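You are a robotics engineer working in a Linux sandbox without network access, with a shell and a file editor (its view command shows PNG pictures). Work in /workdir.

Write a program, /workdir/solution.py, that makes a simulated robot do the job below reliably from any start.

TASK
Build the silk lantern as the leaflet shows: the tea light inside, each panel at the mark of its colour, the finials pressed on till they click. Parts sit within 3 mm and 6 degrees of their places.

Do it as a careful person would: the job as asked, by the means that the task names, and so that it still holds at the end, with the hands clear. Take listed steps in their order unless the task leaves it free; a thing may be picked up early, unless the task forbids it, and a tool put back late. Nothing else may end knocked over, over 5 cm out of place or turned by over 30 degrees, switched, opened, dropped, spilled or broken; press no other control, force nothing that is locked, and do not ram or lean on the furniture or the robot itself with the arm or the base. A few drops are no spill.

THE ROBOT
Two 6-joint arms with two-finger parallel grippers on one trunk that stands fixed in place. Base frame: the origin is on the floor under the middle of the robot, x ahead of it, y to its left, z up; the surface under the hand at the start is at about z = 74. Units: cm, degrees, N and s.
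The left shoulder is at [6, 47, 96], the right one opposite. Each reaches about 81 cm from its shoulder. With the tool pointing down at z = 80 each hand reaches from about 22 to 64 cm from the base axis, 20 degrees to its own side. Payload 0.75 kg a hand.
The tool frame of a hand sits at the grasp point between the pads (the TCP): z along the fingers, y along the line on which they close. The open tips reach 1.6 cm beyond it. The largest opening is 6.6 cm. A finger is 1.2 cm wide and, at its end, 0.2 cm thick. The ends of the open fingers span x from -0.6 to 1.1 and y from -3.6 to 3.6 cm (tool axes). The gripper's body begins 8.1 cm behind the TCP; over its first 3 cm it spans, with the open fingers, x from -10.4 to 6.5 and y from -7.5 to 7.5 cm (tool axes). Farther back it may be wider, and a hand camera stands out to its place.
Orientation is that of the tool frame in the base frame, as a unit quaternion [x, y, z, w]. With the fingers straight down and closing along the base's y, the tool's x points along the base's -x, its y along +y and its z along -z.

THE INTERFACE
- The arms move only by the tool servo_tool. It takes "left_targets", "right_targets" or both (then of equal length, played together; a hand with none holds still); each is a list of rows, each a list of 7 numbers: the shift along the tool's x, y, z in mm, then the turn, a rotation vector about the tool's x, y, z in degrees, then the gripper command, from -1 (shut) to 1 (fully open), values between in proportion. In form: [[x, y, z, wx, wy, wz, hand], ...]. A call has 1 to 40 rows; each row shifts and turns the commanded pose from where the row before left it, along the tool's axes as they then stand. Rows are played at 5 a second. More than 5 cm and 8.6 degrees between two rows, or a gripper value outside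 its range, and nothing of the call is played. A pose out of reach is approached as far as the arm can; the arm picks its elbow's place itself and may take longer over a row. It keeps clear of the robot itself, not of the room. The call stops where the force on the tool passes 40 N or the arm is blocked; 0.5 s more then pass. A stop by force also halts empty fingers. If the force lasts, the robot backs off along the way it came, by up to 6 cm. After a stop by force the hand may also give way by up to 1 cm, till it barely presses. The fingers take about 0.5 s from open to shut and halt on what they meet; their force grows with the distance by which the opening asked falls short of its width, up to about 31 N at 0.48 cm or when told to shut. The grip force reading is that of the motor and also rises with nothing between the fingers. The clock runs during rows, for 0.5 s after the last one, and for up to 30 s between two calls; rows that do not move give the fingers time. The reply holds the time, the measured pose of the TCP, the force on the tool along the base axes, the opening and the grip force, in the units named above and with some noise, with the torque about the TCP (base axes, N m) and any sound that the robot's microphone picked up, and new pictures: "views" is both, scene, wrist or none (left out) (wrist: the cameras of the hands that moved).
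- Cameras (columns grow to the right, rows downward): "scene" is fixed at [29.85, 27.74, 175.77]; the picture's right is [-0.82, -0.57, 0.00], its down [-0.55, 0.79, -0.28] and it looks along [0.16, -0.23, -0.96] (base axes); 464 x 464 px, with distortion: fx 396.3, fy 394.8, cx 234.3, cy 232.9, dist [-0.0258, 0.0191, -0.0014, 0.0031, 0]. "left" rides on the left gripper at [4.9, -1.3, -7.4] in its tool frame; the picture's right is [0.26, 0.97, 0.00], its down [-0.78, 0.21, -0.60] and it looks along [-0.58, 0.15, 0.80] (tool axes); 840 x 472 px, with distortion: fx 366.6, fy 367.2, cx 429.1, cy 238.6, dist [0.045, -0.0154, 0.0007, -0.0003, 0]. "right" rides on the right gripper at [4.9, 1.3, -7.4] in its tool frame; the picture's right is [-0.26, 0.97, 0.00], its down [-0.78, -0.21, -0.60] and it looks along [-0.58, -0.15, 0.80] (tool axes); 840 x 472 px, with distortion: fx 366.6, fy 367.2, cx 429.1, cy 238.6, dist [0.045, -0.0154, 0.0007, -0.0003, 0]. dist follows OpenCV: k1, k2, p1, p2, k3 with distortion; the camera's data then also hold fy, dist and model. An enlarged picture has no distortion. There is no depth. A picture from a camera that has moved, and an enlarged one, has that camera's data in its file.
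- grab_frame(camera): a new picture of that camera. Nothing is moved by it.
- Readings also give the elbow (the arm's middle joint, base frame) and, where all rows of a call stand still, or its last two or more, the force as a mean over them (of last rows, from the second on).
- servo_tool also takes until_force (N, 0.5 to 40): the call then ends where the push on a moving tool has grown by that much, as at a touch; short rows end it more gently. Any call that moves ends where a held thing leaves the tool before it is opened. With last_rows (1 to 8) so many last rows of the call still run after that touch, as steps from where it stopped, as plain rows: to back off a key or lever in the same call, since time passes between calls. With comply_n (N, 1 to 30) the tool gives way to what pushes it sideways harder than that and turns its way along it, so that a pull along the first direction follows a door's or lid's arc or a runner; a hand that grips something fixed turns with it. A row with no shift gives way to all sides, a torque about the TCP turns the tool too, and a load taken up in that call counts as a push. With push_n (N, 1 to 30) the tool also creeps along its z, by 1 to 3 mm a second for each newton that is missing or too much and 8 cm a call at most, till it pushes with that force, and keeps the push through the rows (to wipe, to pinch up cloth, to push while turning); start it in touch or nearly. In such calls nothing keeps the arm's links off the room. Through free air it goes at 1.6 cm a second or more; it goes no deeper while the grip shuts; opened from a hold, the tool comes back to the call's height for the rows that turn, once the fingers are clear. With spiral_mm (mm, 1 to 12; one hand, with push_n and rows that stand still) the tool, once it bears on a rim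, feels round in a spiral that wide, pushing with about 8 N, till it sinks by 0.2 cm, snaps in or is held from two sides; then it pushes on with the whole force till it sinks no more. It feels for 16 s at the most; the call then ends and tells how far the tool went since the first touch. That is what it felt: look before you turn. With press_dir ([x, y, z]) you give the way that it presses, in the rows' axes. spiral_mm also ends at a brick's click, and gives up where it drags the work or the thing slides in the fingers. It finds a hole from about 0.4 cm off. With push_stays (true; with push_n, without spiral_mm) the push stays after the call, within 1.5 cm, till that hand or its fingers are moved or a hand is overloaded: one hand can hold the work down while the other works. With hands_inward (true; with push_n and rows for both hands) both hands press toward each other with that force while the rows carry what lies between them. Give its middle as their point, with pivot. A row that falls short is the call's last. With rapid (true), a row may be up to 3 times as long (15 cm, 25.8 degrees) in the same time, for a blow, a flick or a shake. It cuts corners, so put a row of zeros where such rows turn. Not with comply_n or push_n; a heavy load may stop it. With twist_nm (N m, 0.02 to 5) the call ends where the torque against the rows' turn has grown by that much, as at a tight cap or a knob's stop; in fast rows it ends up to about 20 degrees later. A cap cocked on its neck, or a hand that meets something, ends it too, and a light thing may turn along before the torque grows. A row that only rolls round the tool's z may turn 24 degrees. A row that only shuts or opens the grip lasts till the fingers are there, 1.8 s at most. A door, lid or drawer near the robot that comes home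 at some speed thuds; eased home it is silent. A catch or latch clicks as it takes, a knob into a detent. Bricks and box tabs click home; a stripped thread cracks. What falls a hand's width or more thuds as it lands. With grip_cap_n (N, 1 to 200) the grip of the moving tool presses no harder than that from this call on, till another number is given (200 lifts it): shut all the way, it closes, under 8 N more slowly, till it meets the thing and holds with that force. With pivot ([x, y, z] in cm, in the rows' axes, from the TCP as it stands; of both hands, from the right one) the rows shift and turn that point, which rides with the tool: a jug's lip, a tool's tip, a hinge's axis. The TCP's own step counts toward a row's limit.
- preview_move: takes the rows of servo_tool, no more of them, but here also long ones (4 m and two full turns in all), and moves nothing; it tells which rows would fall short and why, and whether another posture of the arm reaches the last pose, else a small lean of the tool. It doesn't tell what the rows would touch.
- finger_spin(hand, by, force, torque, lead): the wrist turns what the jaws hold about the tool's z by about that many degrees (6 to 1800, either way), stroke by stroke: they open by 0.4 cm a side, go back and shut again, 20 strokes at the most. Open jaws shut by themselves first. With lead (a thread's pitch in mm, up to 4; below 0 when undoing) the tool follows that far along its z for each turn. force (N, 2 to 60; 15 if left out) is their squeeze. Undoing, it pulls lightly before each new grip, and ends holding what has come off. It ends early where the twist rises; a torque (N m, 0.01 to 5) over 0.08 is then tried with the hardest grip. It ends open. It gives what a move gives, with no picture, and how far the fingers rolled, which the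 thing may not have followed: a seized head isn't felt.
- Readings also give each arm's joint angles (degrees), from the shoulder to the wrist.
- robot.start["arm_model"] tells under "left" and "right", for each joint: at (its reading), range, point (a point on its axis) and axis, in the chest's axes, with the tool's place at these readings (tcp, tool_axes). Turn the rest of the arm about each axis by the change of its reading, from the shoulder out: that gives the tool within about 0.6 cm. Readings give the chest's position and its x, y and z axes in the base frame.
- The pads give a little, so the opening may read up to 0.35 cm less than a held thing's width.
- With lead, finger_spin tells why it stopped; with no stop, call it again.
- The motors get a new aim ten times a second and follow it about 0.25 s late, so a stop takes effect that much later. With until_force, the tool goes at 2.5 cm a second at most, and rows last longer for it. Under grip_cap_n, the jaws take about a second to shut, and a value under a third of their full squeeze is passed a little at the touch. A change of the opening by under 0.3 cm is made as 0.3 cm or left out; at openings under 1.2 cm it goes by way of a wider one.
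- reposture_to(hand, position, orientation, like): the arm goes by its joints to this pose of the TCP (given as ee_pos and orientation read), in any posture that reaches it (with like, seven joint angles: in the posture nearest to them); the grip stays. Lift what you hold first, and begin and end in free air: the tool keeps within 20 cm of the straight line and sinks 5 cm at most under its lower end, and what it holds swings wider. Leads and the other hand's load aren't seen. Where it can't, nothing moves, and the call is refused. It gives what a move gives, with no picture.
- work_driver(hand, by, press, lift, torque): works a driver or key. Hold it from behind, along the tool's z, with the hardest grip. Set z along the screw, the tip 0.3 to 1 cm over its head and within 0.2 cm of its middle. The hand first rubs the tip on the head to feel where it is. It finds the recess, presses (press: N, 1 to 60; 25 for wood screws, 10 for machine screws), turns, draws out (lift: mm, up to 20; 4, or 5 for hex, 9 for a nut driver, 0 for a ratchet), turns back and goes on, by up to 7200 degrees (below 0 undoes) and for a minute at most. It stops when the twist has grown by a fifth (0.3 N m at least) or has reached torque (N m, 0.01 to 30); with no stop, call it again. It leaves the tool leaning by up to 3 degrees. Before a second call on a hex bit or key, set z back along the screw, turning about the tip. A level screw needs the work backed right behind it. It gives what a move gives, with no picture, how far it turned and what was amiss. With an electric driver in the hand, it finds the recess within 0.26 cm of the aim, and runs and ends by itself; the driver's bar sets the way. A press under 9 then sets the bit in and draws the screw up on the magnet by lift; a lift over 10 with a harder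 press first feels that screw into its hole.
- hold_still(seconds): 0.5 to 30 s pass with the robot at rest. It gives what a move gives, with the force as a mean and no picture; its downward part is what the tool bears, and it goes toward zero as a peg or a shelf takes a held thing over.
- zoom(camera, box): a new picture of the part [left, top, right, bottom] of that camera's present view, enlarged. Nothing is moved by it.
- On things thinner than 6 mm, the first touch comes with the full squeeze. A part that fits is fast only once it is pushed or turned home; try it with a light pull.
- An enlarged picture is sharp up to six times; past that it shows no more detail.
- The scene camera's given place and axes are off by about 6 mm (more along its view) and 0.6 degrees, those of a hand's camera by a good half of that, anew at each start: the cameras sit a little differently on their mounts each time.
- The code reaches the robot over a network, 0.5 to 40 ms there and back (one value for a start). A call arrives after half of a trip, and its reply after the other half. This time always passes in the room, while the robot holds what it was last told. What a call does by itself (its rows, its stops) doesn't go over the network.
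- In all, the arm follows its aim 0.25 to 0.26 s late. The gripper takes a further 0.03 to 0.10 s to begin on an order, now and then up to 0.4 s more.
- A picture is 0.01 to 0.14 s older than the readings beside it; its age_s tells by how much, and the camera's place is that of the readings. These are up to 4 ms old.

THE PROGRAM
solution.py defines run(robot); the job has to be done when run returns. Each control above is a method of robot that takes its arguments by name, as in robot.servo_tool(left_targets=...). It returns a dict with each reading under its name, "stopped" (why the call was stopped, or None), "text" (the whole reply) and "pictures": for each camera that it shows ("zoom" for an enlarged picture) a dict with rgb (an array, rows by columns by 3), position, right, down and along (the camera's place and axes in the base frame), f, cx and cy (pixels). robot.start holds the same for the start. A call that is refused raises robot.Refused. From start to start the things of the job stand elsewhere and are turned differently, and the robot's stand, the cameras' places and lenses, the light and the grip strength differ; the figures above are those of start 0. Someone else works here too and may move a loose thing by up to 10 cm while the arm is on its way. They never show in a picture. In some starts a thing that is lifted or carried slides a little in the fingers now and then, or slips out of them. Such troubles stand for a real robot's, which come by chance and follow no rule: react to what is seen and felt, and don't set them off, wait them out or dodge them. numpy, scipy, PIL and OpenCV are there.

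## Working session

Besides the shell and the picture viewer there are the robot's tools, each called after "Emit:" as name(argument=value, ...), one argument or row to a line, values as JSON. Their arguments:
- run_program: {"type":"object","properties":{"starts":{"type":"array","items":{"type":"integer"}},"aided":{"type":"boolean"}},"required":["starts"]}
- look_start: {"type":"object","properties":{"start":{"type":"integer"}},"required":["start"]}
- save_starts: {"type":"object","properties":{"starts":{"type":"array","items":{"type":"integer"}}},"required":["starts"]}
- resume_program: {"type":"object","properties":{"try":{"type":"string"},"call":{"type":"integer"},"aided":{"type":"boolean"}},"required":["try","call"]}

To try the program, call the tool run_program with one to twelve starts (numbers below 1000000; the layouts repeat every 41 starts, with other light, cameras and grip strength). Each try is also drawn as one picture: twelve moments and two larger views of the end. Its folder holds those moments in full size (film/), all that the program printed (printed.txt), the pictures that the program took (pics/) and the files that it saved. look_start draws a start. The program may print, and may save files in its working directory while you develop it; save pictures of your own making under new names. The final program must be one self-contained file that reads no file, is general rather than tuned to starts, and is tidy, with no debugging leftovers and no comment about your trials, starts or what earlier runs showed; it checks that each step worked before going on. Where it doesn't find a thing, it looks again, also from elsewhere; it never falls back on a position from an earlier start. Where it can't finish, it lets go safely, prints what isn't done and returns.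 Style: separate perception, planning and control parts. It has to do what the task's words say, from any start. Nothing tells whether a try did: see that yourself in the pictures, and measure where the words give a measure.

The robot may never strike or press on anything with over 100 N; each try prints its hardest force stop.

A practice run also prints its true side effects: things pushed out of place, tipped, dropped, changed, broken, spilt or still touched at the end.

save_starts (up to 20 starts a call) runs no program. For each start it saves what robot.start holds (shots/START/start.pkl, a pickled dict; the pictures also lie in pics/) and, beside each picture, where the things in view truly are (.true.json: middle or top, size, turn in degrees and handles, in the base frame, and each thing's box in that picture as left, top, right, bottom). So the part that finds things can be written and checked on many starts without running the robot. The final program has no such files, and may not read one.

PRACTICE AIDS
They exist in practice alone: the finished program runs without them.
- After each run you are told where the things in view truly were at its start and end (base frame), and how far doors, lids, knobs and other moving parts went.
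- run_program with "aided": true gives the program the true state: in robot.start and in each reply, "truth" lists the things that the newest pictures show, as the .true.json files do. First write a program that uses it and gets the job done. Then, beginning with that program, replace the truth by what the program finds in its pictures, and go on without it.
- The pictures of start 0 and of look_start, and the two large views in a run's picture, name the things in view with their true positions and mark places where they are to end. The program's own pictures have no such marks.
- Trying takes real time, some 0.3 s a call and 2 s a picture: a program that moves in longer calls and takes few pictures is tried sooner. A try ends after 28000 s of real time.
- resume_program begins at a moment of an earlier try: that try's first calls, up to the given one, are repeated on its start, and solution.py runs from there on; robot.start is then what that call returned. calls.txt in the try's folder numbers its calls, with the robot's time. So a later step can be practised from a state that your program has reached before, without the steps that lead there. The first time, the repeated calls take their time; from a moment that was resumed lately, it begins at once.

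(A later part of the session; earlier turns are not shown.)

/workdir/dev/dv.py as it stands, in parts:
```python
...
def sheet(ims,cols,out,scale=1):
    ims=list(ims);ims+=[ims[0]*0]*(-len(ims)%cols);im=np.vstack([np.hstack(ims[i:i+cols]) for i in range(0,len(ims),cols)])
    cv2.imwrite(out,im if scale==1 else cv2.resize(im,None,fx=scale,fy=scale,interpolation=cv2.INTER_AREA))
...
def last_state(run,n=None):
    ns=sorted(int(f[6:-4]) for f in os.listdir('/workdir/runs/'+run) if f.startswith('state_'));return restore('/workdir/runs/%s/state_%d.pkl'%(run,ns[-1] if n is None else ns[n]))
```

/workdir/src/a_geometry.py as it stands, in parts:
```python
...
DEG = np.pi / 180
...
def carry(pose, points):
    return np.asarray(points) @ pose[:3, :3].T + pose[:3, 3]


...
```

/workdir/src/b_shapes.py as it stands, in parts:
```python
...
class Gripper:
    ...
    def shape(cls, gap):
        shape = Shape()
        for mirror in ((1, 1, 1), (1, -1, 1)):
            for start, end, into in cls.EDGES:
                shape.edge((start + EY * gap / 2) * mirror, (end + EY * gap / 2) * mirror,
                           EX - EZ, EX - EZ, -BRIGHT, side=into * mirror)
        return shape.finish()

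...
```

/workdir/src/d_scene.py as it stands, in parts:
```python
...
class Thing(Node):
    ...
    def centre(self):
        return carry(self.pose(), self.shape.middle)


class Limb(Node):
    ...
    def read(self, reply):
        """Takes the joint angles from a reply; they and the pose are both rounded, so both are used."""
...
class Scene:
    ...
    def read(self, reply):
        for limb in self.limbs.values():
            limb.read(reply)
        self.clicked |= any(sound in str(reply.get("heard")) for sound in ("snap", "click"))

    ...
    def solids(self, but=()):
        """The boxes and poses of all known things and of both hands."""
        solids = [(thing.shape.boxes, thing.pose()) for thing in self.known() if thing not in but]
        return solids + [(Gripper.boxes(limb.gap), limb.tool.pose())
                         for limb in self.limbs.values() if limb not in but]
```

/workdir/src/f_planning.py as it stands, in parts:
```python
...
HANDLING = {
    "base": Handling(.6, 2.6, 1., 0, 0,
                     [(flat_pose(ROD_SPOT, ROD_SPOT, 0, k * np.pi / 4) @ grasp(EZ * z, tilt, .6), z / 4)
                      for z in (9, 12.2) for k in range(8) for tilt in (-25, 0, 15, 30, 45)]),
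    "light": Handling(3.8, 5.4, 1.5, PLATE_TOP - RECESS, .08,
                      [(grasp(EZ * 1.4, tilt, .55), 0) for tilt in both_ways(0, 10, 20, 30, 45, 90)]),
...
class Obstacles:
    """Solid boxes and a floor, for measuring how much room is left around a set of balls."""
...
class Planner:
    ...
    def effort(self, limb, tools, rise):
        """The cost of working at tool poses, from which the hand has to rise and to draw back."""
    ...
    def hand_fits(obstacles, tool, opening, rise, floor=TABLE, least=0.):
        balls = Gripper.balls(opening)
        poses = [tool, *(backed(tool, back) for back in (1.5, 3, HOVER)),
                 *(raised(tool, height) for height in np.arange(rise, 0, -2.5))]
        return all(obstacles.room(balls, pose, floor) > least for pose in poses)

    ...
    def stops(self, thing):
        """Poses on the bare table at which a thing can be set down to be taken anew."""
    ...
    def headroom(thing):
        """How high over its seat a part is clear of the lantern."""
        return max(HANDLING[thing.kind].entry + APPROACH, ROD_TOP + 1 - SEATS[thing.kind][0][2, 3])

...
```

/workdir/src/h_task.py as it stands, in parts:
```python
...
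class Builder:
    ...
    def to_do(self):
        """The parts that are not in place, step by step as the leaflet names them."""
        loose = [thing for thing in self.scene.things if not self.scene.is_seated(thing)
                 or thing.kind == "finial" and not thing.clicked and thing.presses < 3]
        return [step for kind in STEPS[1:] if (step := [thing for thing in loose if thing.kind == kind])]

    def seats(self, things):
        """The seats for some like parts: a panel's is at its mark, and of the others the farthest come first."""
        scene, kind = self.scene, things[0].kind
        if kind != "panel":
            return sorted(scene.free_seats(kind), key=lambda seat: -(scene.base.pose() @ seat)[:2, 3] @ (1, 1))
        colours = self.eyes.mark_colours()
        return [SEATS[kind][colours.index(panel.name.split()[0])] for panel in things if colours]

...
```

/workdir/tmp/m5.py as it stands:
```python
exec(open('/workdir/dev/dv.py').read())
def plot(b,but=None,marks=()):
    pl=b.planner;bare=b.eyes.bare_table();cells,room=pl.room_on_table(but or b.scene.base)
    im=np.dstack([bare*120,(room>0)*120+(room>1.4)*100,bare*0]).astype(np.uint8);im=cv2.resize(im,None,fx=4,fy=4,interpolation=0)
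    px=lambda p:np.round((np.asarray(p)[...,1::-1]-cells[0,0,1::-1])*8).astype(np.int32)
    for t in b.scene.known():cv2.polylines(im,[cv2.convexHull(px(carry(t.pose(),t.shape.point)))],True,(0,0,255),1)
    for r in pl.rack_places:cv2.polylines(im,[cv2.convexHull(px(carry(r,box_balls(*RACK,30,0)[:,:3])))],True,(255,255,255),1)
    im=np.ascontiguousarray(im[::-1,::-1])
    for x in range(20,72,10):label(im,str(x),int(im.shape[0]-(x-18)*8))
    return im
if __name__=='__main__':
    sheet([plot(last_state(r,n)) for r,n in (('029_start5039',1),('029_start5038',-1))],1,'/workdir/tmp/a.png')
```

Emit:
run_program(
  starts=[5050,5076,5077,5079,5080,5070,5081,5052,5047,5073],
)

```text
start 5050: the program ran to its end; ended at 1366 s after 820 calls; force stops 0; side effects: none; picture: runs/030_start5050/film.png
truly, at the start (base frame, cm): lantern base middle [44.9, 0.0, 80.3], turned 170.0 degrees; grooved post middle [52.7, -18.2, 79.5], turned -83.0 degrees; grooved post middle [59.1, -17.4, 79.5], turned -83.0 degrees; grooved post middle [53.3, -24.2, 79.5], turned -83.0 degrees; grooved post middle [59.8, -23.4, 79.5], turned -83.0 degrees; battery tea light middle [37.2, 27.3, 76.5], turned 80.0 degrees; red silk panel middle [51.4, 21.0, 79.3], turned -95.0 degrees; blue silk panel middle [62.4, 20.0, 79.3], turned -95.0 degrees; black silk panel middle [56.9, 20.5, 79.3], turned -95.0 degrees; yellow silk panel middle [45.9, 21.5, 79.3], turned -95.0 degrees; lantern top frame middle [42.3, -26.9, 76.4], turned -83.0 degrees; gold finial middle [54.5, -29.8, 75.8], turned 97.0 degrees; gold finial middle [58.7, -31.0, 75.8], turned 26.0 degrees; gold finial middle [52.9, -34.1, 75.8], turned 142.0 degrees; gold finial middle [60.8, -34.1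, 75.8], turned 97.0 degrees; post board middle [49.0, -26.2, 75.2], turned -83.0 degrees
truly, at the end (base frame, cm): lantern base middle [39.3, 2.6, 80.3], turned -167.0 degrees; grooved post middle [33.3, 6.4, 80.2], turned -77.0 degrees; grooved post middle [35.5, -3.3, 80.1], turned -79.0 degrees; grooved post middle [43.1, 8.6, 80.1], turned -78.0 degrees; grooved post middle [45.3, -1.1, 80.2], turned 13.0 degrees; battery tea light middle [39.3, 2.6, 77.1], turned 3.0 degrees; red silk panel middle [38.2, 7.5, 80.3], turned 12.0 degrees; blue silk panel middle [34.5, 1.5, 80.3], turned -77.0 degrees; black silk panel middle [40.4, -2.3, 80.3], turned 13.0 degrees; yellow silk panel middle [44.2, 3.7, 80.3], turned 103.0 degrees; lantern top frame middle [39.3, 2.6, 85.3], turned -167.0 degrees; gold finial middle [45.3, -1.1, 86.8], turned 167.0 degrees; gold finial middle [58.7, -31.0, 75.8], turned 26.0 degrees; gold finial middle [43.1, 8.6, 86.8], turned 127.0 degrees; gold finial middle [60.8, -34.1, 75.8], turned 97.0 degrees; post board middle [49.0, -26.2, 75.2], turned -83.0 degrees
Trouble: no way to bring a finial to its place
Trouble: no way to bring a finial to its place
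Trouble: no way to bring a finial to its place
Trouble: no way to bring a finial to its place
Trouble: no way to bring a finial to its place
Trouble: no way to bring a finial to its place
Trouble: no way to bring a finial to its place
Trouble: no way to bring a finial to its place
Trouble: no way to bring a finial to its place
Not done: finial (not in place), finial (not in place)
calls 820 pictures 176 t 1366.1 real 2149 s, in calls 1595 s

start 5076: the program ran to its end; ended at 1928 s after 1155 calls; force stops 0; side effects: lantern finial is still touched; picture: runs/030_start5076/film.png
truly, at the start (base frame, cm): lantern base middle [48.1, -3.1, 80.3], turned -73.0 degrees; grooved post middle [53.3, -20.1, 79.5], turned -94.0 degrees; grooved post middle [59.8, -20.6, 79.5], turned -94.0 degrees; grooved post middle [52.9, -26.1, 79.5], turned -94.0 degrees; grooved post middle [59.4, -26.6, 79.5], turned -94.0 degrees; battery tea light middle [38.6, 15.8, 76.7], turned -152.0 degrees; red silk panel middle [51.0, 17.1, 79.3], turned -98.0 degrees; blue silk panel middle [61.9, 15.6, 79.3], turned -98.0 degrees; black silk panel middle [56.5, 16.4, 79.3], turned -98.0 degrees; yellow silk panel middle [45.6, 17.9, 79.3], turned -98.0 degrees; lantern top frame middle [41.5, -26.8, 76.4], turned -94.0 degrees; gold finial middle [53.9, -34.3, 75.8], turned -57.0 degrees; gold finial middle [60.4, -32.4, 75.8], turned -17.0 degrees; gold finial middle [46.2, -42.7, 75.0], turned -85.0 degrees; gold finial middle [61.4, -41.3, 74.9], turned -158.0 degrees; panel board middle [51.2, 17.1, 75.3], turned -98.0 degrees
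truly, at the end (base frame, cm): lantern base middle [35.0, 4.2, 80.3], turned -111.0 degrees; grooved post middle [32.2, 10.7, 80.1], turned -21.0 degrees; grooved post middle [28.5, 1.4, 80.1], turned -111.0 degrees; grooved post middle [41.5, 7.1, 80.1], turned -112.0 degrees; grooved post middle [37.9, -2.2, 80.1], turned -21.0 degrees; battery tea light middle [35.0, 4.3, 77.1], turned -61.0 degrees; red silk panel middle [30.3, 6.1, 80.3], turned -111.0 degrees; blue silk panel middle [33.1, -0.4, 80.3], turned -21.0 degrees; yellow silk panel middle [36.8, 9.0, 80.3], turned -21.0 degrees; lantern top frame middle [35.0, 4.3, 85.3], turned 69.0 degrees; gold finial middle [37.9, -2.2, 86.8], turned -84.0 degrees; gold finial middle [30.0, -44.3, 101.9], turned -26.0 degrees; gold finial middle [41.5, 7.1, 86.8], turned 40.0 degrees; gold finial middle [61.4, -41.3, 74.9], turned -158.0 degrees; post board middle [48.3, -27.3, 75.2], turned -94.0 degrees; panel board middle [51.0, 17.4, 75.3], turned -98.0 degrees
Trouble: the base is not where it was
Trouble: the black panel is not where it was
Trouble: the finial does not go in
Trouble: no way to bring a finial to its place
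Trouble: no way to bring a finial to its place
Trouble: no way to bring a finial to its place
Trouble: no way to bring a finial to its place
Trouble: no way to bring a finial to its place
Trouble: no way to bring a finial to its place
Trouble: no way to bring a finial to its place
Trouble: no way to bring a finial to its place
Not done: finial (not in place), finial (not in place)
calls 1155 pictures 263 t 1928.1 real 3077 s, in calls 2474 s

start 5077: the program ran to its end; ended at 1944 s after 1281 calls; force stops 1, the hardest at 46 N; side effects: none; picture: runs/030_start5077/film.png
truly, at the start (base frame, cm): lantern base middle [44.1, 1.9, 80.3], turned -174.0 degrees; grooved post middle [53.8, -19.5, 79.5], turned -86.0 degrees; grooved post middle [60.2, -19.1, 79.5], turned -86.0 degrees; grooved post middle [54.1, -25.5, 79.5], turned -86.0 degrees; grooved post middle [60.6, -25.1, 79.5], turned -86.0 degrees; battery tea light middle [35.2, 20.7, 76.4], turned -127.0 degrees; red silk panel middle [51.3, 25.9, 79.3], turned -100.0 degrees; blue silk panel middle [62.1, 24.1, 79.3], turned -100.0 degrees; black silk panel middle [56.7, 25.0, 79.3], turned -100.0 degrees; yellow silk panel middle [45.8, 26.8, 79.3], turned -100.0 degrees; lantern top frame middle [43.0, -27.7, 76.4], turned -86.0 degrees; gold finial middle [55.0, -31.2, 75.8], turned 94.0 degrees; gold finial middle [60.8, -30.8, 75.8], turned 94.0 degrees; gold finial middle [55.3, -36.2, 75.8], turned 94.0 degrees; gold finial middle [61.1, -35.8, 75.8], turned 94.0 degrees; panel board middle [51.4, 25.9, 75.3], turned -100.0 degrees
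truly, at the end (base frame, cm): lantern base middle [43.4, -2.2, 80.3], turned 155.0 degrees; grooved post middle [36.8, -4.7, 80.1], turned -115.0 degrees; grooved post middle [50.1, 0.2, 80.1], turned -115.0 degrees; grooved post middle [45.9, -8.9, 80.1], turned -25.0 degrees; battery tea light middle [43.4, -2.2, 77.1], turned -114.0 degrees; red silk panel middle [45.6, 2.3, 80.3], turned -25.0 degrees; blue silk panel middle [38.9, -0.2, 80.3], turned -115.0 degrees; black silk panel middle [41.3, -6.8, 80.3], turned -25.0 degrees; lantern top frame middle [43.4, -2.3, 85.3], turned 65.0 degrees; gold finial middle [41.0, 4.4, 86.8], turned 165.0 degrees; gold finial middle [36.8, -4.7, 86.8], turned 135.0 degrees; gold finial middle [50.1, 0.2, 86.8], turned -19.0 degrees; gold finial middle [45.9, -8.9, 86.8], turned 23.0 degrees; post board middle [49.7, -27.3, 75.2], turned -86.0 degrees; panel board middle [51.1, 26.0, 75.3], turned -99.0 degrees
Trouble: out of reach
The lantern is built.
calls 1281 pictures 240 t 1944.5 real 2815 s, in calls 2280 s

start 5079: the program ran to its end; ended at 1780 s after 1157 calls; force stops 0; side effects: none; picture: runs/030_start5079/film.png
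truly, at the start (base frame, cm): lantern base middle [44.1, 11.5, 80.3], turned 4.0 degrees; grooved post middle [56.9, -6.3, 79.5], turned -94.0 degrees; grooved post middle [63.4, -6.8, 79.5], turned -94.0 degrees; grooved post middle [56.5, -12.3, 79.5], turned -94.0 degrees; grooved post middle [63.0, -12.8, 79.5], turned -94.0 degrees; battery tea light middle [40.2, 31.3, 76.7], turned 106.0 degrees; red silk panel middle [50.2, 30.5, 79.3], turned -83.0 degrees; blue silk panel middle [61.1, 31.8, 79.3], turned -83.0 degrees; black silk panel middle [55.7, 31.1, 79.3], turned -83.0 degrees; yellow silk panel middle [44.8, 29.8, 79.3], turned -83.0 degrees; lantern top frame middle [45.1, -12.9, 76.4], turned -94.0 degrees; gold finial middle [56.5, -18.0, 75.8], turned 86.0 degrees; gold finial middle [62.3, -18.4, 75.8], turned 86.0 degrees; gold finial middle [53.9, -27.9, 75.0], turned -42.0 degrees; gold finial middle [61.9, -23.4, 75.8], turned 86.0 degrees; panel board middle [50.3, 30.5, 75.3], turned -83.0 degrees
truly, at the end (base frame, cm): lantern base middle [38.0, 7.4, 80.3], turned -11.0 degrees; grooved post middle [34.1, 13.3, 80.1], turned -11.0 degrees; grooved post middle [32.2, 3.5, 80.1], turned -11.0 degrees; grooved post middle [43.9, 11.4, 80.1], turned -99.0 degrees; grooved post middle [42.0, 1.6, 80.1], turned -11.0 degrees; battery tea light middle [38.0, 7.5, 77.1], turned -91.0 degrees; red silk panel middle [37.1, 2.5, 80.3], turned -11.0 degrees; blue silk panel middle [42.9, 6.5, 80.3], turned -101.0 degrees; black silk panel middle [39.0, 12.3, 80.3], turned -10.0 degrees; yellow silk panel middle [33.1, 8.3, 80.3], turned -101.0 degrees; lantern top frame middle [38.0, 7.4, 85.3], turned -101.0 degrees; gold finial middle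 [34.1, 13.3, 86.8], turned 85.0 degrees; gold finial middle [32.2, 3.4, 86.8], turned 133.0 degrees; gold finial middle [43.9, 11.4, 86.8], turned -59.0 degrees; gold finial middle [42.0, 1.6, 86.8], turned 119.0 degrees; panel board middle [50.5, 30.5, 75.3], turned -83.0 degrees
Trouble: the hand does not settle
The lantern is built.
calls 1157 pictures 235 t 1780.2 real 2737 s, in calls 2182 s

start 5080: the program ran to its end; ended at 266 s after 81 calls; force stops 0; side effects: none; picture: runs/030_start5080/film.png
truly, at the start (base frame, cm): lantern base middle [57.1, -4.3, 80.3], turned -117.0 degrees; grooved post middle [57.2, -21.3, 79.5], turned -91.0 degrees; grooved post middle [63.7, -21.4, 79.5], turned -91.0 degrees; grooved post middle [57.1, -27.3, 79.5], turned -91.0 degrees; grooved post middle [63.6, -27.4, 79.5], turned -91.0 degrees; battery tea light middle [45.3, 23.3, 76.7], turned -11.0 degrees; red silk panel middle [55.9, 16.7, 79.3], turned -98.0 degrees; blue silk panel middle [66.8, 15.2, 79.3], turned -98.0 degrees; black silk panel middle [61.3, 16.0, 79.3], turned -98.0 degrees; yellow silk panel middle [50.4, 17.4, 79.3], turned -98.0 degrees; lantern top frame middle [45.8, -28.7, 76.4], turned -91.0 degrees; gold finial middle [57.5, -33.0, 75.8], turned 89.0 degrees; gold finial middle [63.3, -33.1, 75.8], turned 89.0 degrees; gold finial middle [61.9, -42.8, 75.0], turned 161.0 degrees; gold finial middle [69.9, -41.3, 75.0], turned 17.0 degrees; post board middle [52.6, -28.8, 75.2], turned -91.0 degrees
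truly, at the end (base frame, cm): lantern base middle [39.0, -1.5, 80.3], turned -131.0 degrees; grooved post middle [57.2, -21.3, 79.5], turned -91.0 degrees; grooved post middle [63.7, -21.4, 79.5], turned -91.0 degrees; grooved post middle [57.1, -27.3, 79.5], turned -91.0 degrees; grooved post middle [63.6, -27.4, 79.5], turned -91.0 degrees; battery tea light middle [45.3, 23.3, 76.7], turned -11.0 degrees; red silk panel middle [55.9, 16.7, 79.3], turned -98.0 degrees; blue silk panel middle [66.8, 15.2, 79.3], turned -98.0 degrees; black silk panel middle [61.3, 16.0, 79.3], turned -98.0 degrees; yellow silk panel middle [50.4, 17.4, 79.3], turned -98.0 degrees; lantern top frame middle [45.8, -28.7, 76.4], turned -91.0 degrees; gold finial middle [57.5, -33.0, 75.8], turned 89.0 degrees; gold finial middle [63.3, -33.1, 75.8], turned 89.0 degrees; gold finial middle [61.9, -42.8, 75.0], turned 161.0 degrees; gold finial middle [69.9, -41.3, 75.0], turned 17.0 degrees; post board middle [52.6, -28.8, 75.2], turned -91.0 degrees
Trouble: the base is not where it was
Trouble: no way to bring a tea light to its place
Trouble: no way to bring a tea light to its place
Trouble: no way to bring a tea light to its place
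Trouble: no way to bring a tea light to its place
Trouble: no way to bring a tea light to its place
Trouble: no way to bring a tea light to its place
Trouble: no way to bring a tea light to its place
Trouble: no way to bring a tea light to its place
Not done: tea light (not in place), post (not in place), post (not in place), post (not in place), post (not in place), yellow panel (not in place), red panel (not in place), black panel (not in place), blue panel (not in place), top frame (not in place), finial (not in place), finial (not in place), finial (not in place), finial (not in place)
calls 81 pictures 22 t 266.3 real 557 s, in calls 177 s

start 5070: the program ran to its end; ended at 978 s after 560 calls; force stops 0; side effects: none; picture: runs/030_start5070/film.png
truly, at the start (base frame, cm): lantern base middle [54.3, 10.8, 80.3], turned -77.0 degrees; grooved post middle [55.8, -7.8, 79.5], turned -101.0 degrees; grooved post middle [62.2, -9.1, 79.5], turned -101.0 degrees; grooved post middle [54.6, -13.7, 79.5], turned -101.0 degrees; grooved post middle [61.0, -15.0, 79.5], turned -101.0 degrees; battery tea light middle [34.7, 36.9, 76.3], turned 99.0 degrees; red silk panel middle [51.4, 33.1, 79.3], turned -78.0 degrees; blue silk panel middle [62.2, 35.5, 79.3], turned -78.0 degrees; black silk panel middle [56.8, 34.3, 79.3], turned -78.0 degrees; yellow silk panel middle [46.0, 31.9, 79.3], turned -78.0 degrees; lantern top frame middle [43.2, -12.9, 76.4], turned -101.0 degrees; gold finial middle [54.0, -19.4, 75.8], turned 79.0 degrees; gold finial middle [58.6, -18.6, 75.8], turned 151.0 degrees; gold finial middle [52.6, -22.8, 75.8], turned 12.0 degrees; gold finial middle [60.2, -27.7, 75.8], turned -86.0 degrees; panel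 board middle [51.5, 33.1, 75.3], turned -78.0 degrees
truly, at the end (base frame, cm): lantern base middle [39.3, 8.7, 80.3], turned -105.0 degrees; grooved post middle [35.7, 14.9, 80.1], turned -105.0 degrees; grooved post middle [33.2, 5.1, 80.1], turned -105.0 degrees; grooved post middle [45.4, 12.3, 80.1], turned 167.0 degrees; grooved post middle [42.8, 2.6, 80.1], turned -14.0 degrees; battery tea light middle [39.4, 8.8, 77.1], turned -104.0 degrees; red silk panel middle [34.4, 10.0, 80.3], turned -105.0 degrees; blue silk panel middle [38.0, 3.8, 80.3], turned -15.0 degrees; black silk panel middle [44.2, 7.5, 80.3], turned -105.0 degrees; yellow silk panel middle [40.6, 13.6, 80.3], turned 165.0 degrees; lantern top frame middle [43.2, -13.0, 76.4], turned -101.0 degrees; gold finial middle [53.9, -19.4, 75.8], turned 79.0 degrees; gold finial middle [58.6, -18.6, 75.8], turned 151.0 degrees; gold finial middle [52.5, -22.8, 75.8], turned 13.0 degrees; gold finial middle [60.1, -27.7, 75.8], turned -86.0 degrees; panel board middle [51.5, 33.1, 75.3], turned -78.0 degrees
Trouble: no way to bring a top frame to its place
Trouble: no way to bring a top frame to its place
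Trouble: no way to bring a top frame to its place
Trouble: no way to bring a top frame to its place
Trouble: no way to bring a top frame to its place
Trouble: no way to bring a top frame to its place
Trouble: no way to bring a top frame to its place
Trouble: no way to bring a top frame to its place
Trouble: no way to bring a top frame to its place
Not done: top frame (not in place), finial (not in place), finial (not in place), finial (not in place), finial (not in place)
calls 560 pictures 133 t 978.2 real 1452 s, in calls 999 s

start 5081: the program ran to its end; ended at 1657 s after 857 calls; force stops 0; side effects: none; picture: runs/030_start5081/film.png
truly, at the start (base frame, cm): lantern base middle [54.2, 13.0, 80.3], turned -1.0 degrees; grooved post middle [54.8, -6.4, 79.5], turned -96.0 degrees; grooved post middle [61.3, -7.1, 79.5], turned -96.0 degrees; grooved post middle [54.2, -12.3, 79.5], turned -96.0 degrees; grooved post middle [60.7, -13.0, 79.5], turned -96.0 degrees; battery tea light middle [42.6, 39.0, 76.7], turned 102.0 degrees; red silk panel middle [51.6, 32.5, 79.3], turned -91.0 degrees; blue silk panel middle [62.6, 32.3, 79.3], turned -91.0 degrees; black silk panel middle [57.1, 32.4, 79.3], turned -91.0 degrees; yellow silk panel middle [46.1, 32.6, 79.3], turned -91.0 degrees; lantern top frame middle [42.8, -12.6, 76.4], turned -96.0 degrees; gold finial middle [54.1, -18.1, 75.8], turned 84.0 degrees; gold finial middle [59.8, -18.7, 75.8], turned 84.0 degrees; gold finial middle [56.3, -28.1, 75.0], turned -123.0 degrees; gold finial middle [65.1, -28.4, 75.0], turned 10.0 degrees; panel board middle [51.7, 32.5, 75.3], turned -91.0 degrees
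truly, at the end (base frame, cm): lantern base middle [37.2, -3.1, 81.7], turned -65.0 degrees; grooved post middle [34.7, -9.6, 82.8], turned -155.0 degrees; grooved post middle [50.7, -40.1, 75.1], turned 46.0 degrees; grooved post middle [43.8, -5.4, 82.8], turned -155.0 degrees; grooved post middle [39.7, 3.4, 80.3], turned -65.0 degrees; battery tea light middle [32.4, 5.5, 75.9], turned -153.0 degrees; red silk panel middle [51.6, 32.5, 79.3], turned -91.0 degrees; blue silk panel middle [62.6, 32.3, 79.3], turned -91.0 degrees; black silk panel middle [57.1, 32.4, 79.3], turned -91.0 degrees; yellow silk panel middle [46.1, 32.6, 79.3], turned -91.0 degrees; lantern top frame middle [42.8, -14.1, 77.3], turned -103.0 degrees; gold finial middle [54.1, -18.2, 75.8], turned 84.0 degrees; gold finial middle [59.9, -18.8, 75.8], turned 84.0 degrees; gold finial middle [56.3, -28.1, 75.0], turned -123.0 degrees; gold finial middle [65.1, -28.4, 75.0], turned 10.0 degrees; panel board middle [51.7, 32.5, 75.3], turned -91.0 degrees
Trouble: the base is not where it was
Trouble: the base is not to be found
Trouble: the base is not to be found
Trouble: the base is not to be found
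Trouble: the base is not to be found
Trouble: the base is not to be found
Trouble: the base is not to be found
Trouble: the base is not to be found
Trouble: the base is not to be found
Not done: post (not in place), yellow panel (not in place), red panel (not in place), black panel (not in place), blue panel (not in place), top frame (not in place), finial (not in place), finial (not in place), finial (not in place), finial (not in place)
calls 857 pictures 183 t 1656.7 real 2200 s, in calls 1587 s

start 5052: the program ran to its end; ended at 1764 s after 1108 calls; force stops 0; side effects: none; picture: runs/030_start5052/film.png
truly, at the start (base frame, cm): lantern base middle [49.9, 5.9, 80.3], turned -115.0 degrees; grooved post middle [55.0, -13.6, 79.5], turned -87.0 degrees; grooved post middle [61.5, -13.3, 79.5], turned -87.0 degrees; grooved post middle [55.2, -19.6, 79.5], turned -87.0 degrees; grooved post middle [61.7, -19.3, 79.5], turned -87.0 degrees; battery tea light middle [36.4, 24.8, 76.7], turned 162.0 degrees; red silk panel middle [49.8, 26.1, 79.3], turned -91.0 degrees; blue silk panel middle [60.8, 25.9, 79.3], turned -91.0 degrees; black silk panel middle [55.3, 26.0, 79.3], turned -91.0 degrees; yellow silk panel middle [44.3, 26.2, 79.3], turned -91.0 degrees; lantern top frame middle [44.0, -21.6, 76.4], turned -87.0 degrees; gold finial middle [56.0, -25.2, 75.8], turned 93.0 degrees; gold finial middle [63.4, -23.2, 75.8], turned -27.0 degrees; gold finial middle [60.1, -26.9, 75.8], turned -87.0 degrees; gold finial middle [64.6, -33.2, 74.9], turned 3.0 degrees; panel board middle [50.0, 26.1, 75.3], turned -91.0 degrees
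truly, at the end (base frame, cm): lantern base middle [38.2, 0.9, 80.3], turned -108.0 degrees; grooved post middle [44.5, 4.2, 80.2], turned -18.0 degrees; grooved post middle [31.9, -2.4, 80.2], turned -108.0 degrees; grooved post middle [41.5, -5.4, 80.1], turned -107.0 degrees; battery tea light middle [38.2, 0.9, 77.1], turned -69.0 degrees; blue silk panel middle [36.7, -3.9, 80.3], turned -18.0 degrees; black silk panel middle [43.0, -0.6, 80.3], turned -107.0 degrees; yellow silk panel middle [39.7, 5.7, 80.3], turned 163.0 degrees; lantern top frame middle [38.2, 0.9, 85.3], turned -107.0 degrees; gold finial middle [44.5, 4.2, 86.8], turned 80.0 degrees; gold finial middle [41.5, -5.3, 86.8], turned -34.0 degrees; gold finial middle [34.9, 7.2, 86.8], turned -47.0 degrees; gold finial middle [31.9, -2.3, 86.8], turned 107.0 degrees; panel board middle [49.9, 26.1, 75.3], turned -91.0 degrees; post board middle [50.8, -21.3, 75.2], turned -87.0 degrees
Trouble: the red panel has slipped out of the fingers
The lantern is built.
calls 1108 pictures 228 t 1764.0 real 2497 s, in calls 1970 s

start 5047: the program ran to its end; ended at 1590 s after 1011 calls; force stops 0; side effects: none; picture: runs/030_start5047/film.png
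truly, at the start (base frame, cm): lantern base middle [50.4, -2.0, 80.3], turned 92.0 degrees; grooved post middle [48.2, -23.8, 79.5], turned -92.0 degrees; grooved post middle [54.7, -24.0, 79.5], turned -92.0 degrees; grooved post middle [48.1, -29.8, 79.5], turned -92.0 degrees; grooved post middle [54.6, -30.0, 79.5], turned -92.0 degrees; battery tea light middle [35.0, 16.5, 76.7], turned -141.0 degrees; red silk panel middle [46.2, 20.1, 79.3], turned -100.0 degrees; blue silk panel middle [57.1, 18.3, 79.3], turned -100.0 degrees; black silk panel middle [51.7, 19.2, 79.3], turned -100.0 degrees; yellow silk panel middle [40.8, 21.0, 79.3], turned -100.0 degrees; lantern top frame middle [36.7, -31.0, 76.4], turned -92.0 degrees; gold finial middle [48.4, -35.5, 75.8], turned 88.0 degrees; gold finial middle [54.2, -35.7, 75.8], turned 88.0 degrees; gold finial middle [48.2, -40.5, 75.8], turned 88.0 degrees; gold finial middle [54.9, -42.4, 75.8], turned 32.0 degrees; panel board middle [46.4, 20.1, 75.3], turned -100.0 degrees
truly, at the end (base frame, cm): lantern base middle [33.0, 3.3, 80.3], turned 74.0 degrees; grooved post middle [26.8, -0.1, 80.1], turned 165.0 degrees; grooved post middle [39.2, 6.8, 80.1], turned -106.0 degrees; grooved post middle [36.4, -2.9, 80.1], turned -105.0 degrees; battery tea light middle [33.0, 3.3, 77.1], turned -52.0 degrees; red silk panel middle [37.8, 2.0, 80.3], turned -106.0 degrees; blue silk panel middle [34.4, 8.2, 80.3], turned 164.0 degrees; yellow silk panel middle [31.6, -1.5, 80.3], turned 164.0 degrees; lantern top frame middle [33.0, 3.3, 85.3], turned 164.0 degrees; gold finial middle [39.2, 6.7, 86.8], turned 48.0 degrees; gold finial middle [26.8, -0.1, 86.8], turned 109.0 degrees; gold finial middle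 [29.6, 9.5, 86.8], turned 66.0 degrees; gold finial middle [36.4, -2.9, 86.8], turned 115.0 degrees; post board middle [43.5, -31.2, 75.2], turned -92.0 degrees; panel board middle [46.2, 20.1, 75.3], turned -100.0 degrees
The lantern is built.
calls 1011 pictures 219 t 1590.0 real 2279 s, in calls 1770 s

start 5073: the program ran to its end; ended at 1759 s after 1168 calls; force stops 0; side effects: none; picture: runs/030_start5073/film.png
truly, at the start (base frame, cm): lantern base middle [45.3, -1.3, 80.3], turned 123.0 degrees; grooved post middle [49.5, -18.0, 79.5], turned -90.0 degrees; grooved post middle [56.0, -18.0, 79.5], turned -90.0 degrees; grooved post middle [49.5, -24.0, 79.5], turned -90.0 degrees; grooved post middle [56.0, -24.0, 79.5], turned -90.0 degrees; battery tea light middle [31.8, 36.3, 75.9], turned -91.0 degrees; red silk panel middle [46.4, 19.5, 79.3], turned -96.0 degrees; blue silk panel middle [57.3, 18.4, 79.3], turned -96.0 degrees; black silk panel middle [51.9, 18.9, 79.3], turned -96.0 degrees; yellow silk panel middle [40.9, 20.1, 79.3], turned -96.0 degrees; lantern top frame middle [38.2, -25.5, 76.4], turned -90.0 degrees; gold finial middle [50.4, -27.4, 75.8], turned -172.0 degrees; gold finial middle [58.5, -28.6, 75.8], turned -82.0 degrees; gold finial middle [50.0, -34.7, 75.8], turned 90.0 degrees; gold finial middle [60.1, -37.7, 75.0], turned -5.0 degrees; post board middle [45.0, -25.5, 75.2], turned -90.0 degrees
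truly, at the end (base frame, cm): lantern base middle [33.1, 0.2, 80.3], turned 92.0 degrees; grooved post middle [37.9, 5.4, 80.2], turned -86.0 degrees; grooved post middle [28.3, -5.0, 80.2], turned -88.0 degrees; grooved post middle [38.4, -4.6, 80.1], turned -88.0 degrees; grooved post middle [27.9, 5.0, 80.1], turned -88.0 degrees; battery tea light middle [33.1, 0.1, 77.1], turned -46.0 degrees; red silk panel middle [38.1, 0.3, 80.3], turned -87.0 degrees; blue silk panel middle [33.0, 5.2, 80.3], turned 2.0 degrees; black silk panel middle [28.1, 0.0, 80.3], turned -88.0 degrees; yellow silk panel middle [33.4, -4.8, 80.3], turned -178.0 degrees; lantern top frame middle [33.1, 0.2, 85.3], turned -88.0 degrees; gold finial middle [38.3, -4.6, 86.8], turned -173.0 degrees; gold finial middle [27.9, 5.0, 86.8], turned -43.0 degrees; gold finial middle [37.9, 5.4, 86.8], turned -144.0 degrees; gold finial middle [28.3, -5.0, 86.8], turned 40.0 degrees; post board middle [45.0, -25.5, 75.2], turned -90.0 degrees
Trouble: the base is not where it was
Trouble: the hand does not settle
Trouble: the arm met something on its way
Trouble: the top frame has slipped out of the fingers
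The lantern is built.
calls 1168 pictures 224 t 1759.2 real 2514 s, in calls 1968 s
```

```bash
cd /workdir; for s in 5050 5076 5077 5080 5070 5081; do echo == $s; grep -E "TROUBLE|slid|STOPPED.*force|DRAW|search" runs/030_start$s/notes.txt | cut -c1-110 | uniq -f2 | head -14; done
```

```text
== 5050
27 t52.6 search 0 [] []
27 t52.6 slide left [37.72 -2.99] -93.77 10.24
44 t120.5 slid [-0.18  0.59  0.01 -0.    0.   -0.07]
342 t576.9 slide left [38.37  3.34] -85.56 10.43
358 t616.9 slid [ 0.88 -0.45  0.01 -0.    0.    0.15]
819 t1331.3 TROUBLE no way to bring a finial to its place
== 5076
26 t51.1 search 0 ['finial', 'finial'] [[ 46. -42.  75.] [ 46. -42.  75.] [ 46. -42.  76.]]
32 t90.4 search 1 ['finial'] [[ 61. -41.  75.] [ 61. -41.  75.]]
45 t123.8 search 2 ['finial'] [[ 61. -41.  75.] [ 61. -41.  75.]]
58 t158.7 search 3 [] []
58 t158.7 slide right [37.49 -2.28] -5.17 10.38
63 t176.9 TROUBLE the base is not where it was
76 t211.0 search 0 [] []
161 t349.4 slide right [37.05 -5.75] -0.62 21.47
178 t392.6 slid [ 1.48  0.8   0.    0.    0.   -0.21]
381 t708.7 DRAW yellow panel [-4.95  0.67 -0.  ]
396 t736.3 TROUBLE the black panel is not where it was
409 t770.0 search 0 [] []
409 t770.0 slide right [37.22  1.88] -2.08 7.8
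427 t818.0 slid [-0.38 -0.61  0.01  0.    0.    0.11]
== 5077
26 t53.0 search 0 [] []
26 t53.0 slide right [38.03 -2.34] 176.83 10.96
43 t125.9 slid [ 0.16 -1.17  0.01  0.   -0.   -0.1 ]
372 t611.1 DRAW yellow panel [-3.94  0.71 -0.  ]
387 t636.4 slide left [38.52  2.68] -174.2 7.5
403 t677.3 slid [ 1.21 -0.84 -0.    0.    0.    0.24]
403 t677.3 slide right [38.43  8.26] -174.13 7.49
420 t720.3 slid [ 0.31 -0.31  0.01  0.   -0.   -0.05]
677 t1054.6 DRAW yellow panel [ 3.61 -0.65  0.  ]
845 t1258.9 slide right [40.36 -4.15] 163.04 1.86
860 t1295.5 slid [ 1.64  0.56 -0.01 -0.    0.   -0.18]
1041 t1590.8 TROUBLE out of reach
1050 t1607.6 STOPPED stopped in row 1 (right hand): the force on the tool passed its limit at 46 N (the readin
== 5080
26 t47.6 search 0 ['base', 'yellow panel', 'red panel', 'black panel', 'post', 'post', 'finial', 'finial'] [[ 
39 t109.5 search 1 [] []
39 t109.5 slide left [44.15 -0.2 ] 1.8 36.81
55 t168.8 TROUBLE the base is not where it was
68 t203.3 search 0 [] []
79 t241.3 TROUBLE no way to bring a tea light to its place
== 5070
27 t53.0 search 0 ['black panel', 'blue panel', 'post'] [[ 57.  34.  79.] [ 57.  33.  79.] [ 62.  35.  79.] [ 
41 t119.3 search 1 [] []
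41 t119.3 slide left [39.43  8.15] -104.68 16.06
57 t173.4 slid [ 0.02  0.01 -0.    0.   -0.    0.01]
558 t948.8 TROUBLE no way to bring a top frame to its place
== 5081
27 t60.9 search 0 ['blue panel', 'finial', 'finial'] [[ 62.  35.  79.] [ 57. -28.  75.] [ 66. -29.  75.] [ 57.
39 t110.0 search 1 [] []
39 t110.0 slide left [40.47  9.52] 72.35 19.49
55 t158.4 slid [-0.28  0.6   0.   -0.    0.    0.1 ]
55 t158.4 slide left [38.99  8.46] 84.81 17.66
71 t188.9 slid [ 0.15  0.17 -0.   -0.    0.    0.01]
643 t1046.4 TROUBLE the base is not where it was
650 t1067.8 search 0 ['base'] [[35.  7. 80.] [41. -1. 80.]]
656 t1079.5 search 1 ['base'] [[35.  7. 80.] [39. -4. 80.]]
662 t1096.6 search 2 ['base'] [[35.  7. 80.] [39. -4. 80.]]
668 t1113.1 search 3 ['base'] [[35.  7. 80.] [39. -4. 80.]]
668 t1113.1 TROUBLE the base is not to be found
675 t1135.1 search 0 ['base'] [[35.  7. 80.] [39. -4. 80.]]
681 t1151.7 search 1 ['base'] [[35.  7. 80.] [39. -4. 80.]]
```

```bash
cd /workdir; sed -i 's/pl.rack_places/pl.lane/' tmp/m5.py; cat > tmp/m7.py <<'E'
__name__='x';exec(open('/workdir/tmp/m5.py').read())
ims=[plot(last_state('030_start%d'%r,-1))[:420,130:800] for r in (5050,5076,5080,5070)]
sheet(ims,2,'/workdir/tmp/a.png',.8)
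for r in (5050,5076,5080,5070):
    b=last_state('030_start%d'%r);sc,pl=b.scene,b.planner;things=b.to_do()[0];th=([t for t in things if t.parent] or things)[0];seat=b.seats(things)[0]
    h=HANDLING[th.kind];g=np.array([a for a,_ in h.grasps]);print('==',r,th.name,th.centre(),'base',sc.base.centre(),'goal',(sc.base.pose()@seat)[:3,3],'held',bool(th.parent))
    ob=Obstacles(sc.solids(but=(th,*sc.limbs.values())))
    for nm,pose,rise in (('pick',th.pose(),h.lift),('put',sc.base.pose()@seat,pl.headroom(th))):
      tools=(pose@th.shape.symmetries)[:,None]@g;floor=(carry(pose,th.shape.point)[:,2]).min()
      for l in sc.limbs.values():
        c=pl.effort(l,tools,rise);out={}
        for v,k in zip(*np.unravel_index(np.argsort(c,axis=None),c.shape)):
            if np.isfinite(c[v,k]) and k not in out and pl.hand_fits(ob,tools[v,k],h.opening,rise,floor):out[k]=c[v,k]
        print('  ',nm,l.name,'finite',np.isfinite(c).sum(),' '.join('%.0f:%.1f'%(np.arctan2(-g[k][0,2],-g[k][2,2])/DEG,v) for k,v in out.items()))
    print('   stops',len(pl.stops(th)))
E
python tmp/m7.py
```

```text
== 5050 finial [ 59.021 -30.66   75.635] base [39.42   2.812 80.334] goal [33.415  6.521 85.726] held False
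   pick left finite 0 
   pick right finite 140 -0:0.1 10:0.2 -10:0.2 20:0.5 -20:0.5 -32:1.2 32:1.2 -45:2.3 45:2.3
   put left finite 174 
   put right finite 68 
   stops 14
== 5076 finial [32.073 10.886 90.427] base [35.353  4.539 80.367] goal [31.744 10.628 85.732] held True
   pick left finite 194 -0:0.0 10:0.0 -10:0.0 -20:0.3 20:0.3 -32:0.9 32:0.9 -45:1.9 45:1.9
   pick right finite 45 -20:0.8 20:0.9 32:1.4 -32:1.4 45:2.5 -45:2.5
   put left finite 186 -0:0.0 10:0.1 -10:0.1 20:0.5 -20:0.5 -32:1.2 32:1.2 -45:2.3 45:2.3
   put right finite 42 -20:0.8 20:1.0 -32:1.2 32:1.2 -45:2.3 45:2.3
   stops 14
== 5080 tea light [45.456 23.005 76.044] base [39.345 -1.681 80.331] goal [39.341 -1.678 75.206] held False
   pick left finite 181 -0:0.0 10:0.1 -10:0.1 -20:0.4 20:0.4 -30:1.0 30:1.0 -45:2.2 45:2.2
   pick right finite 0 
   put left finite 78 
   put right finite 127 -0:0.3
   stops 14
== 5070 top frame [ 43.025 -13.43   76.32 ] base [39.358  8.318 80.322] goal [39.348  8.298 84.897] held False
   pick left finite 0 
   pick right finite 50 -0:0.0 -0:0.0 -10:0.1 10:0.1 10:0.1 -10:0.1 -20:0.4 20:0.5 -20:0.5 20:0.5
   put left finite 46 -0:0.0 -0:0.0 10:0.1 -10:0.1 -10:0.1 10:0.1 20:0.4 -20:0.4 20:0.4 -20:0.5
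   put right finite 10 
   stops 12
```

View /workdir/tmp/a.png

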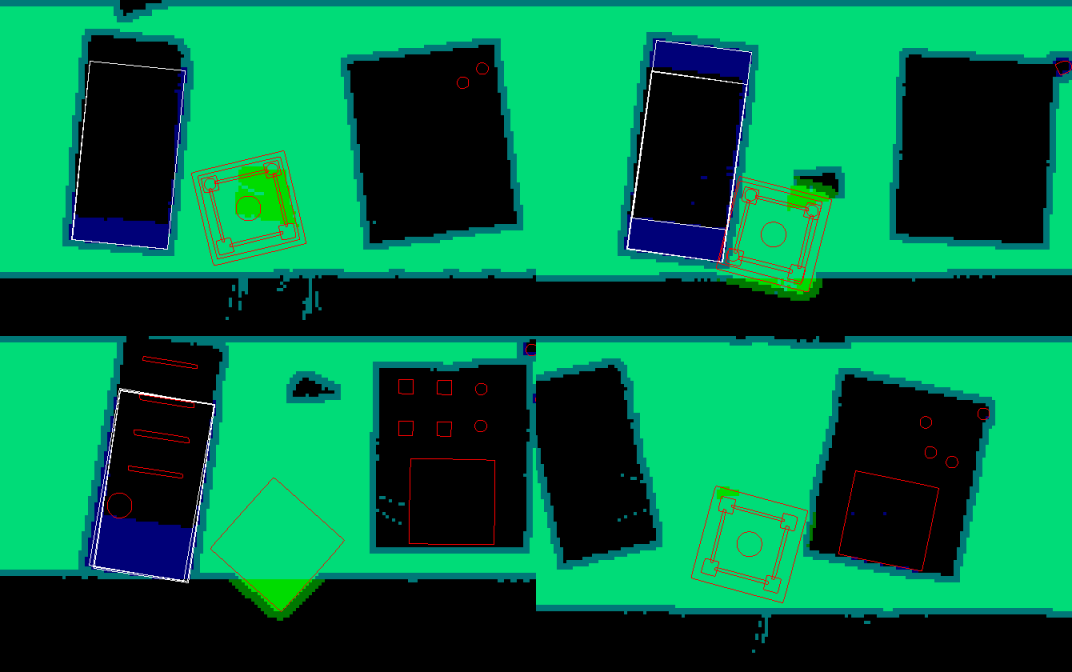

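```bash
cd /workdir && ls && wc -l src/*.py && cat dev/mk.sh && ls runs | tail -20
```

```text
dev
pics
runs
shots
solution.py
src
start0
tmp
   162 src/a_geometry.py
   273 src/b_shapes.py
   300 src/c_perception.py
   241 src/d_scene.py
   290 src/e_eyes.py
   470 src/f_planning.py
   216 src/g_control.py
   507 src/h_task.py
  2459 total
#!/bin/bash
# builds a development solution.py
cd /workdir
cat src/*.py dev/rec.py > solution.py
cat >> solution.py <<EOT

def run(robot):
    r=REC[0]=Recorder(robot);hooks()
    S=int(os.getcwd().split('start')[-1])
    if 1000<=S<3000 or 4000<=S<5000:
        to_do=Builder.to_do;Builder.to_do=lambda s:[t for t in to_do(s) if t[0].kind in (("finial",) if S<2000 else ("post","panel") if S<3000 else ("post","frame","finial"))]
    try:
        b=Builder(r);b.build();b.finish()
    except Exception:traceback.print_exc(file=open('notes.txt','a'));print('EXC')
    finally:r.save()
EOT
python -c "import solution"
028_start7
029_start5004
029_start5008
029_start5009
029_start5014
029_start5026
029_start5035
029_start5036
029_start5038
029_start5039
030_start5047
030_start5050
030_start5052
030_start5070
030_start5073
030_start5076
030_start5077
030_start5079
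030_start5080
030_start5081
```

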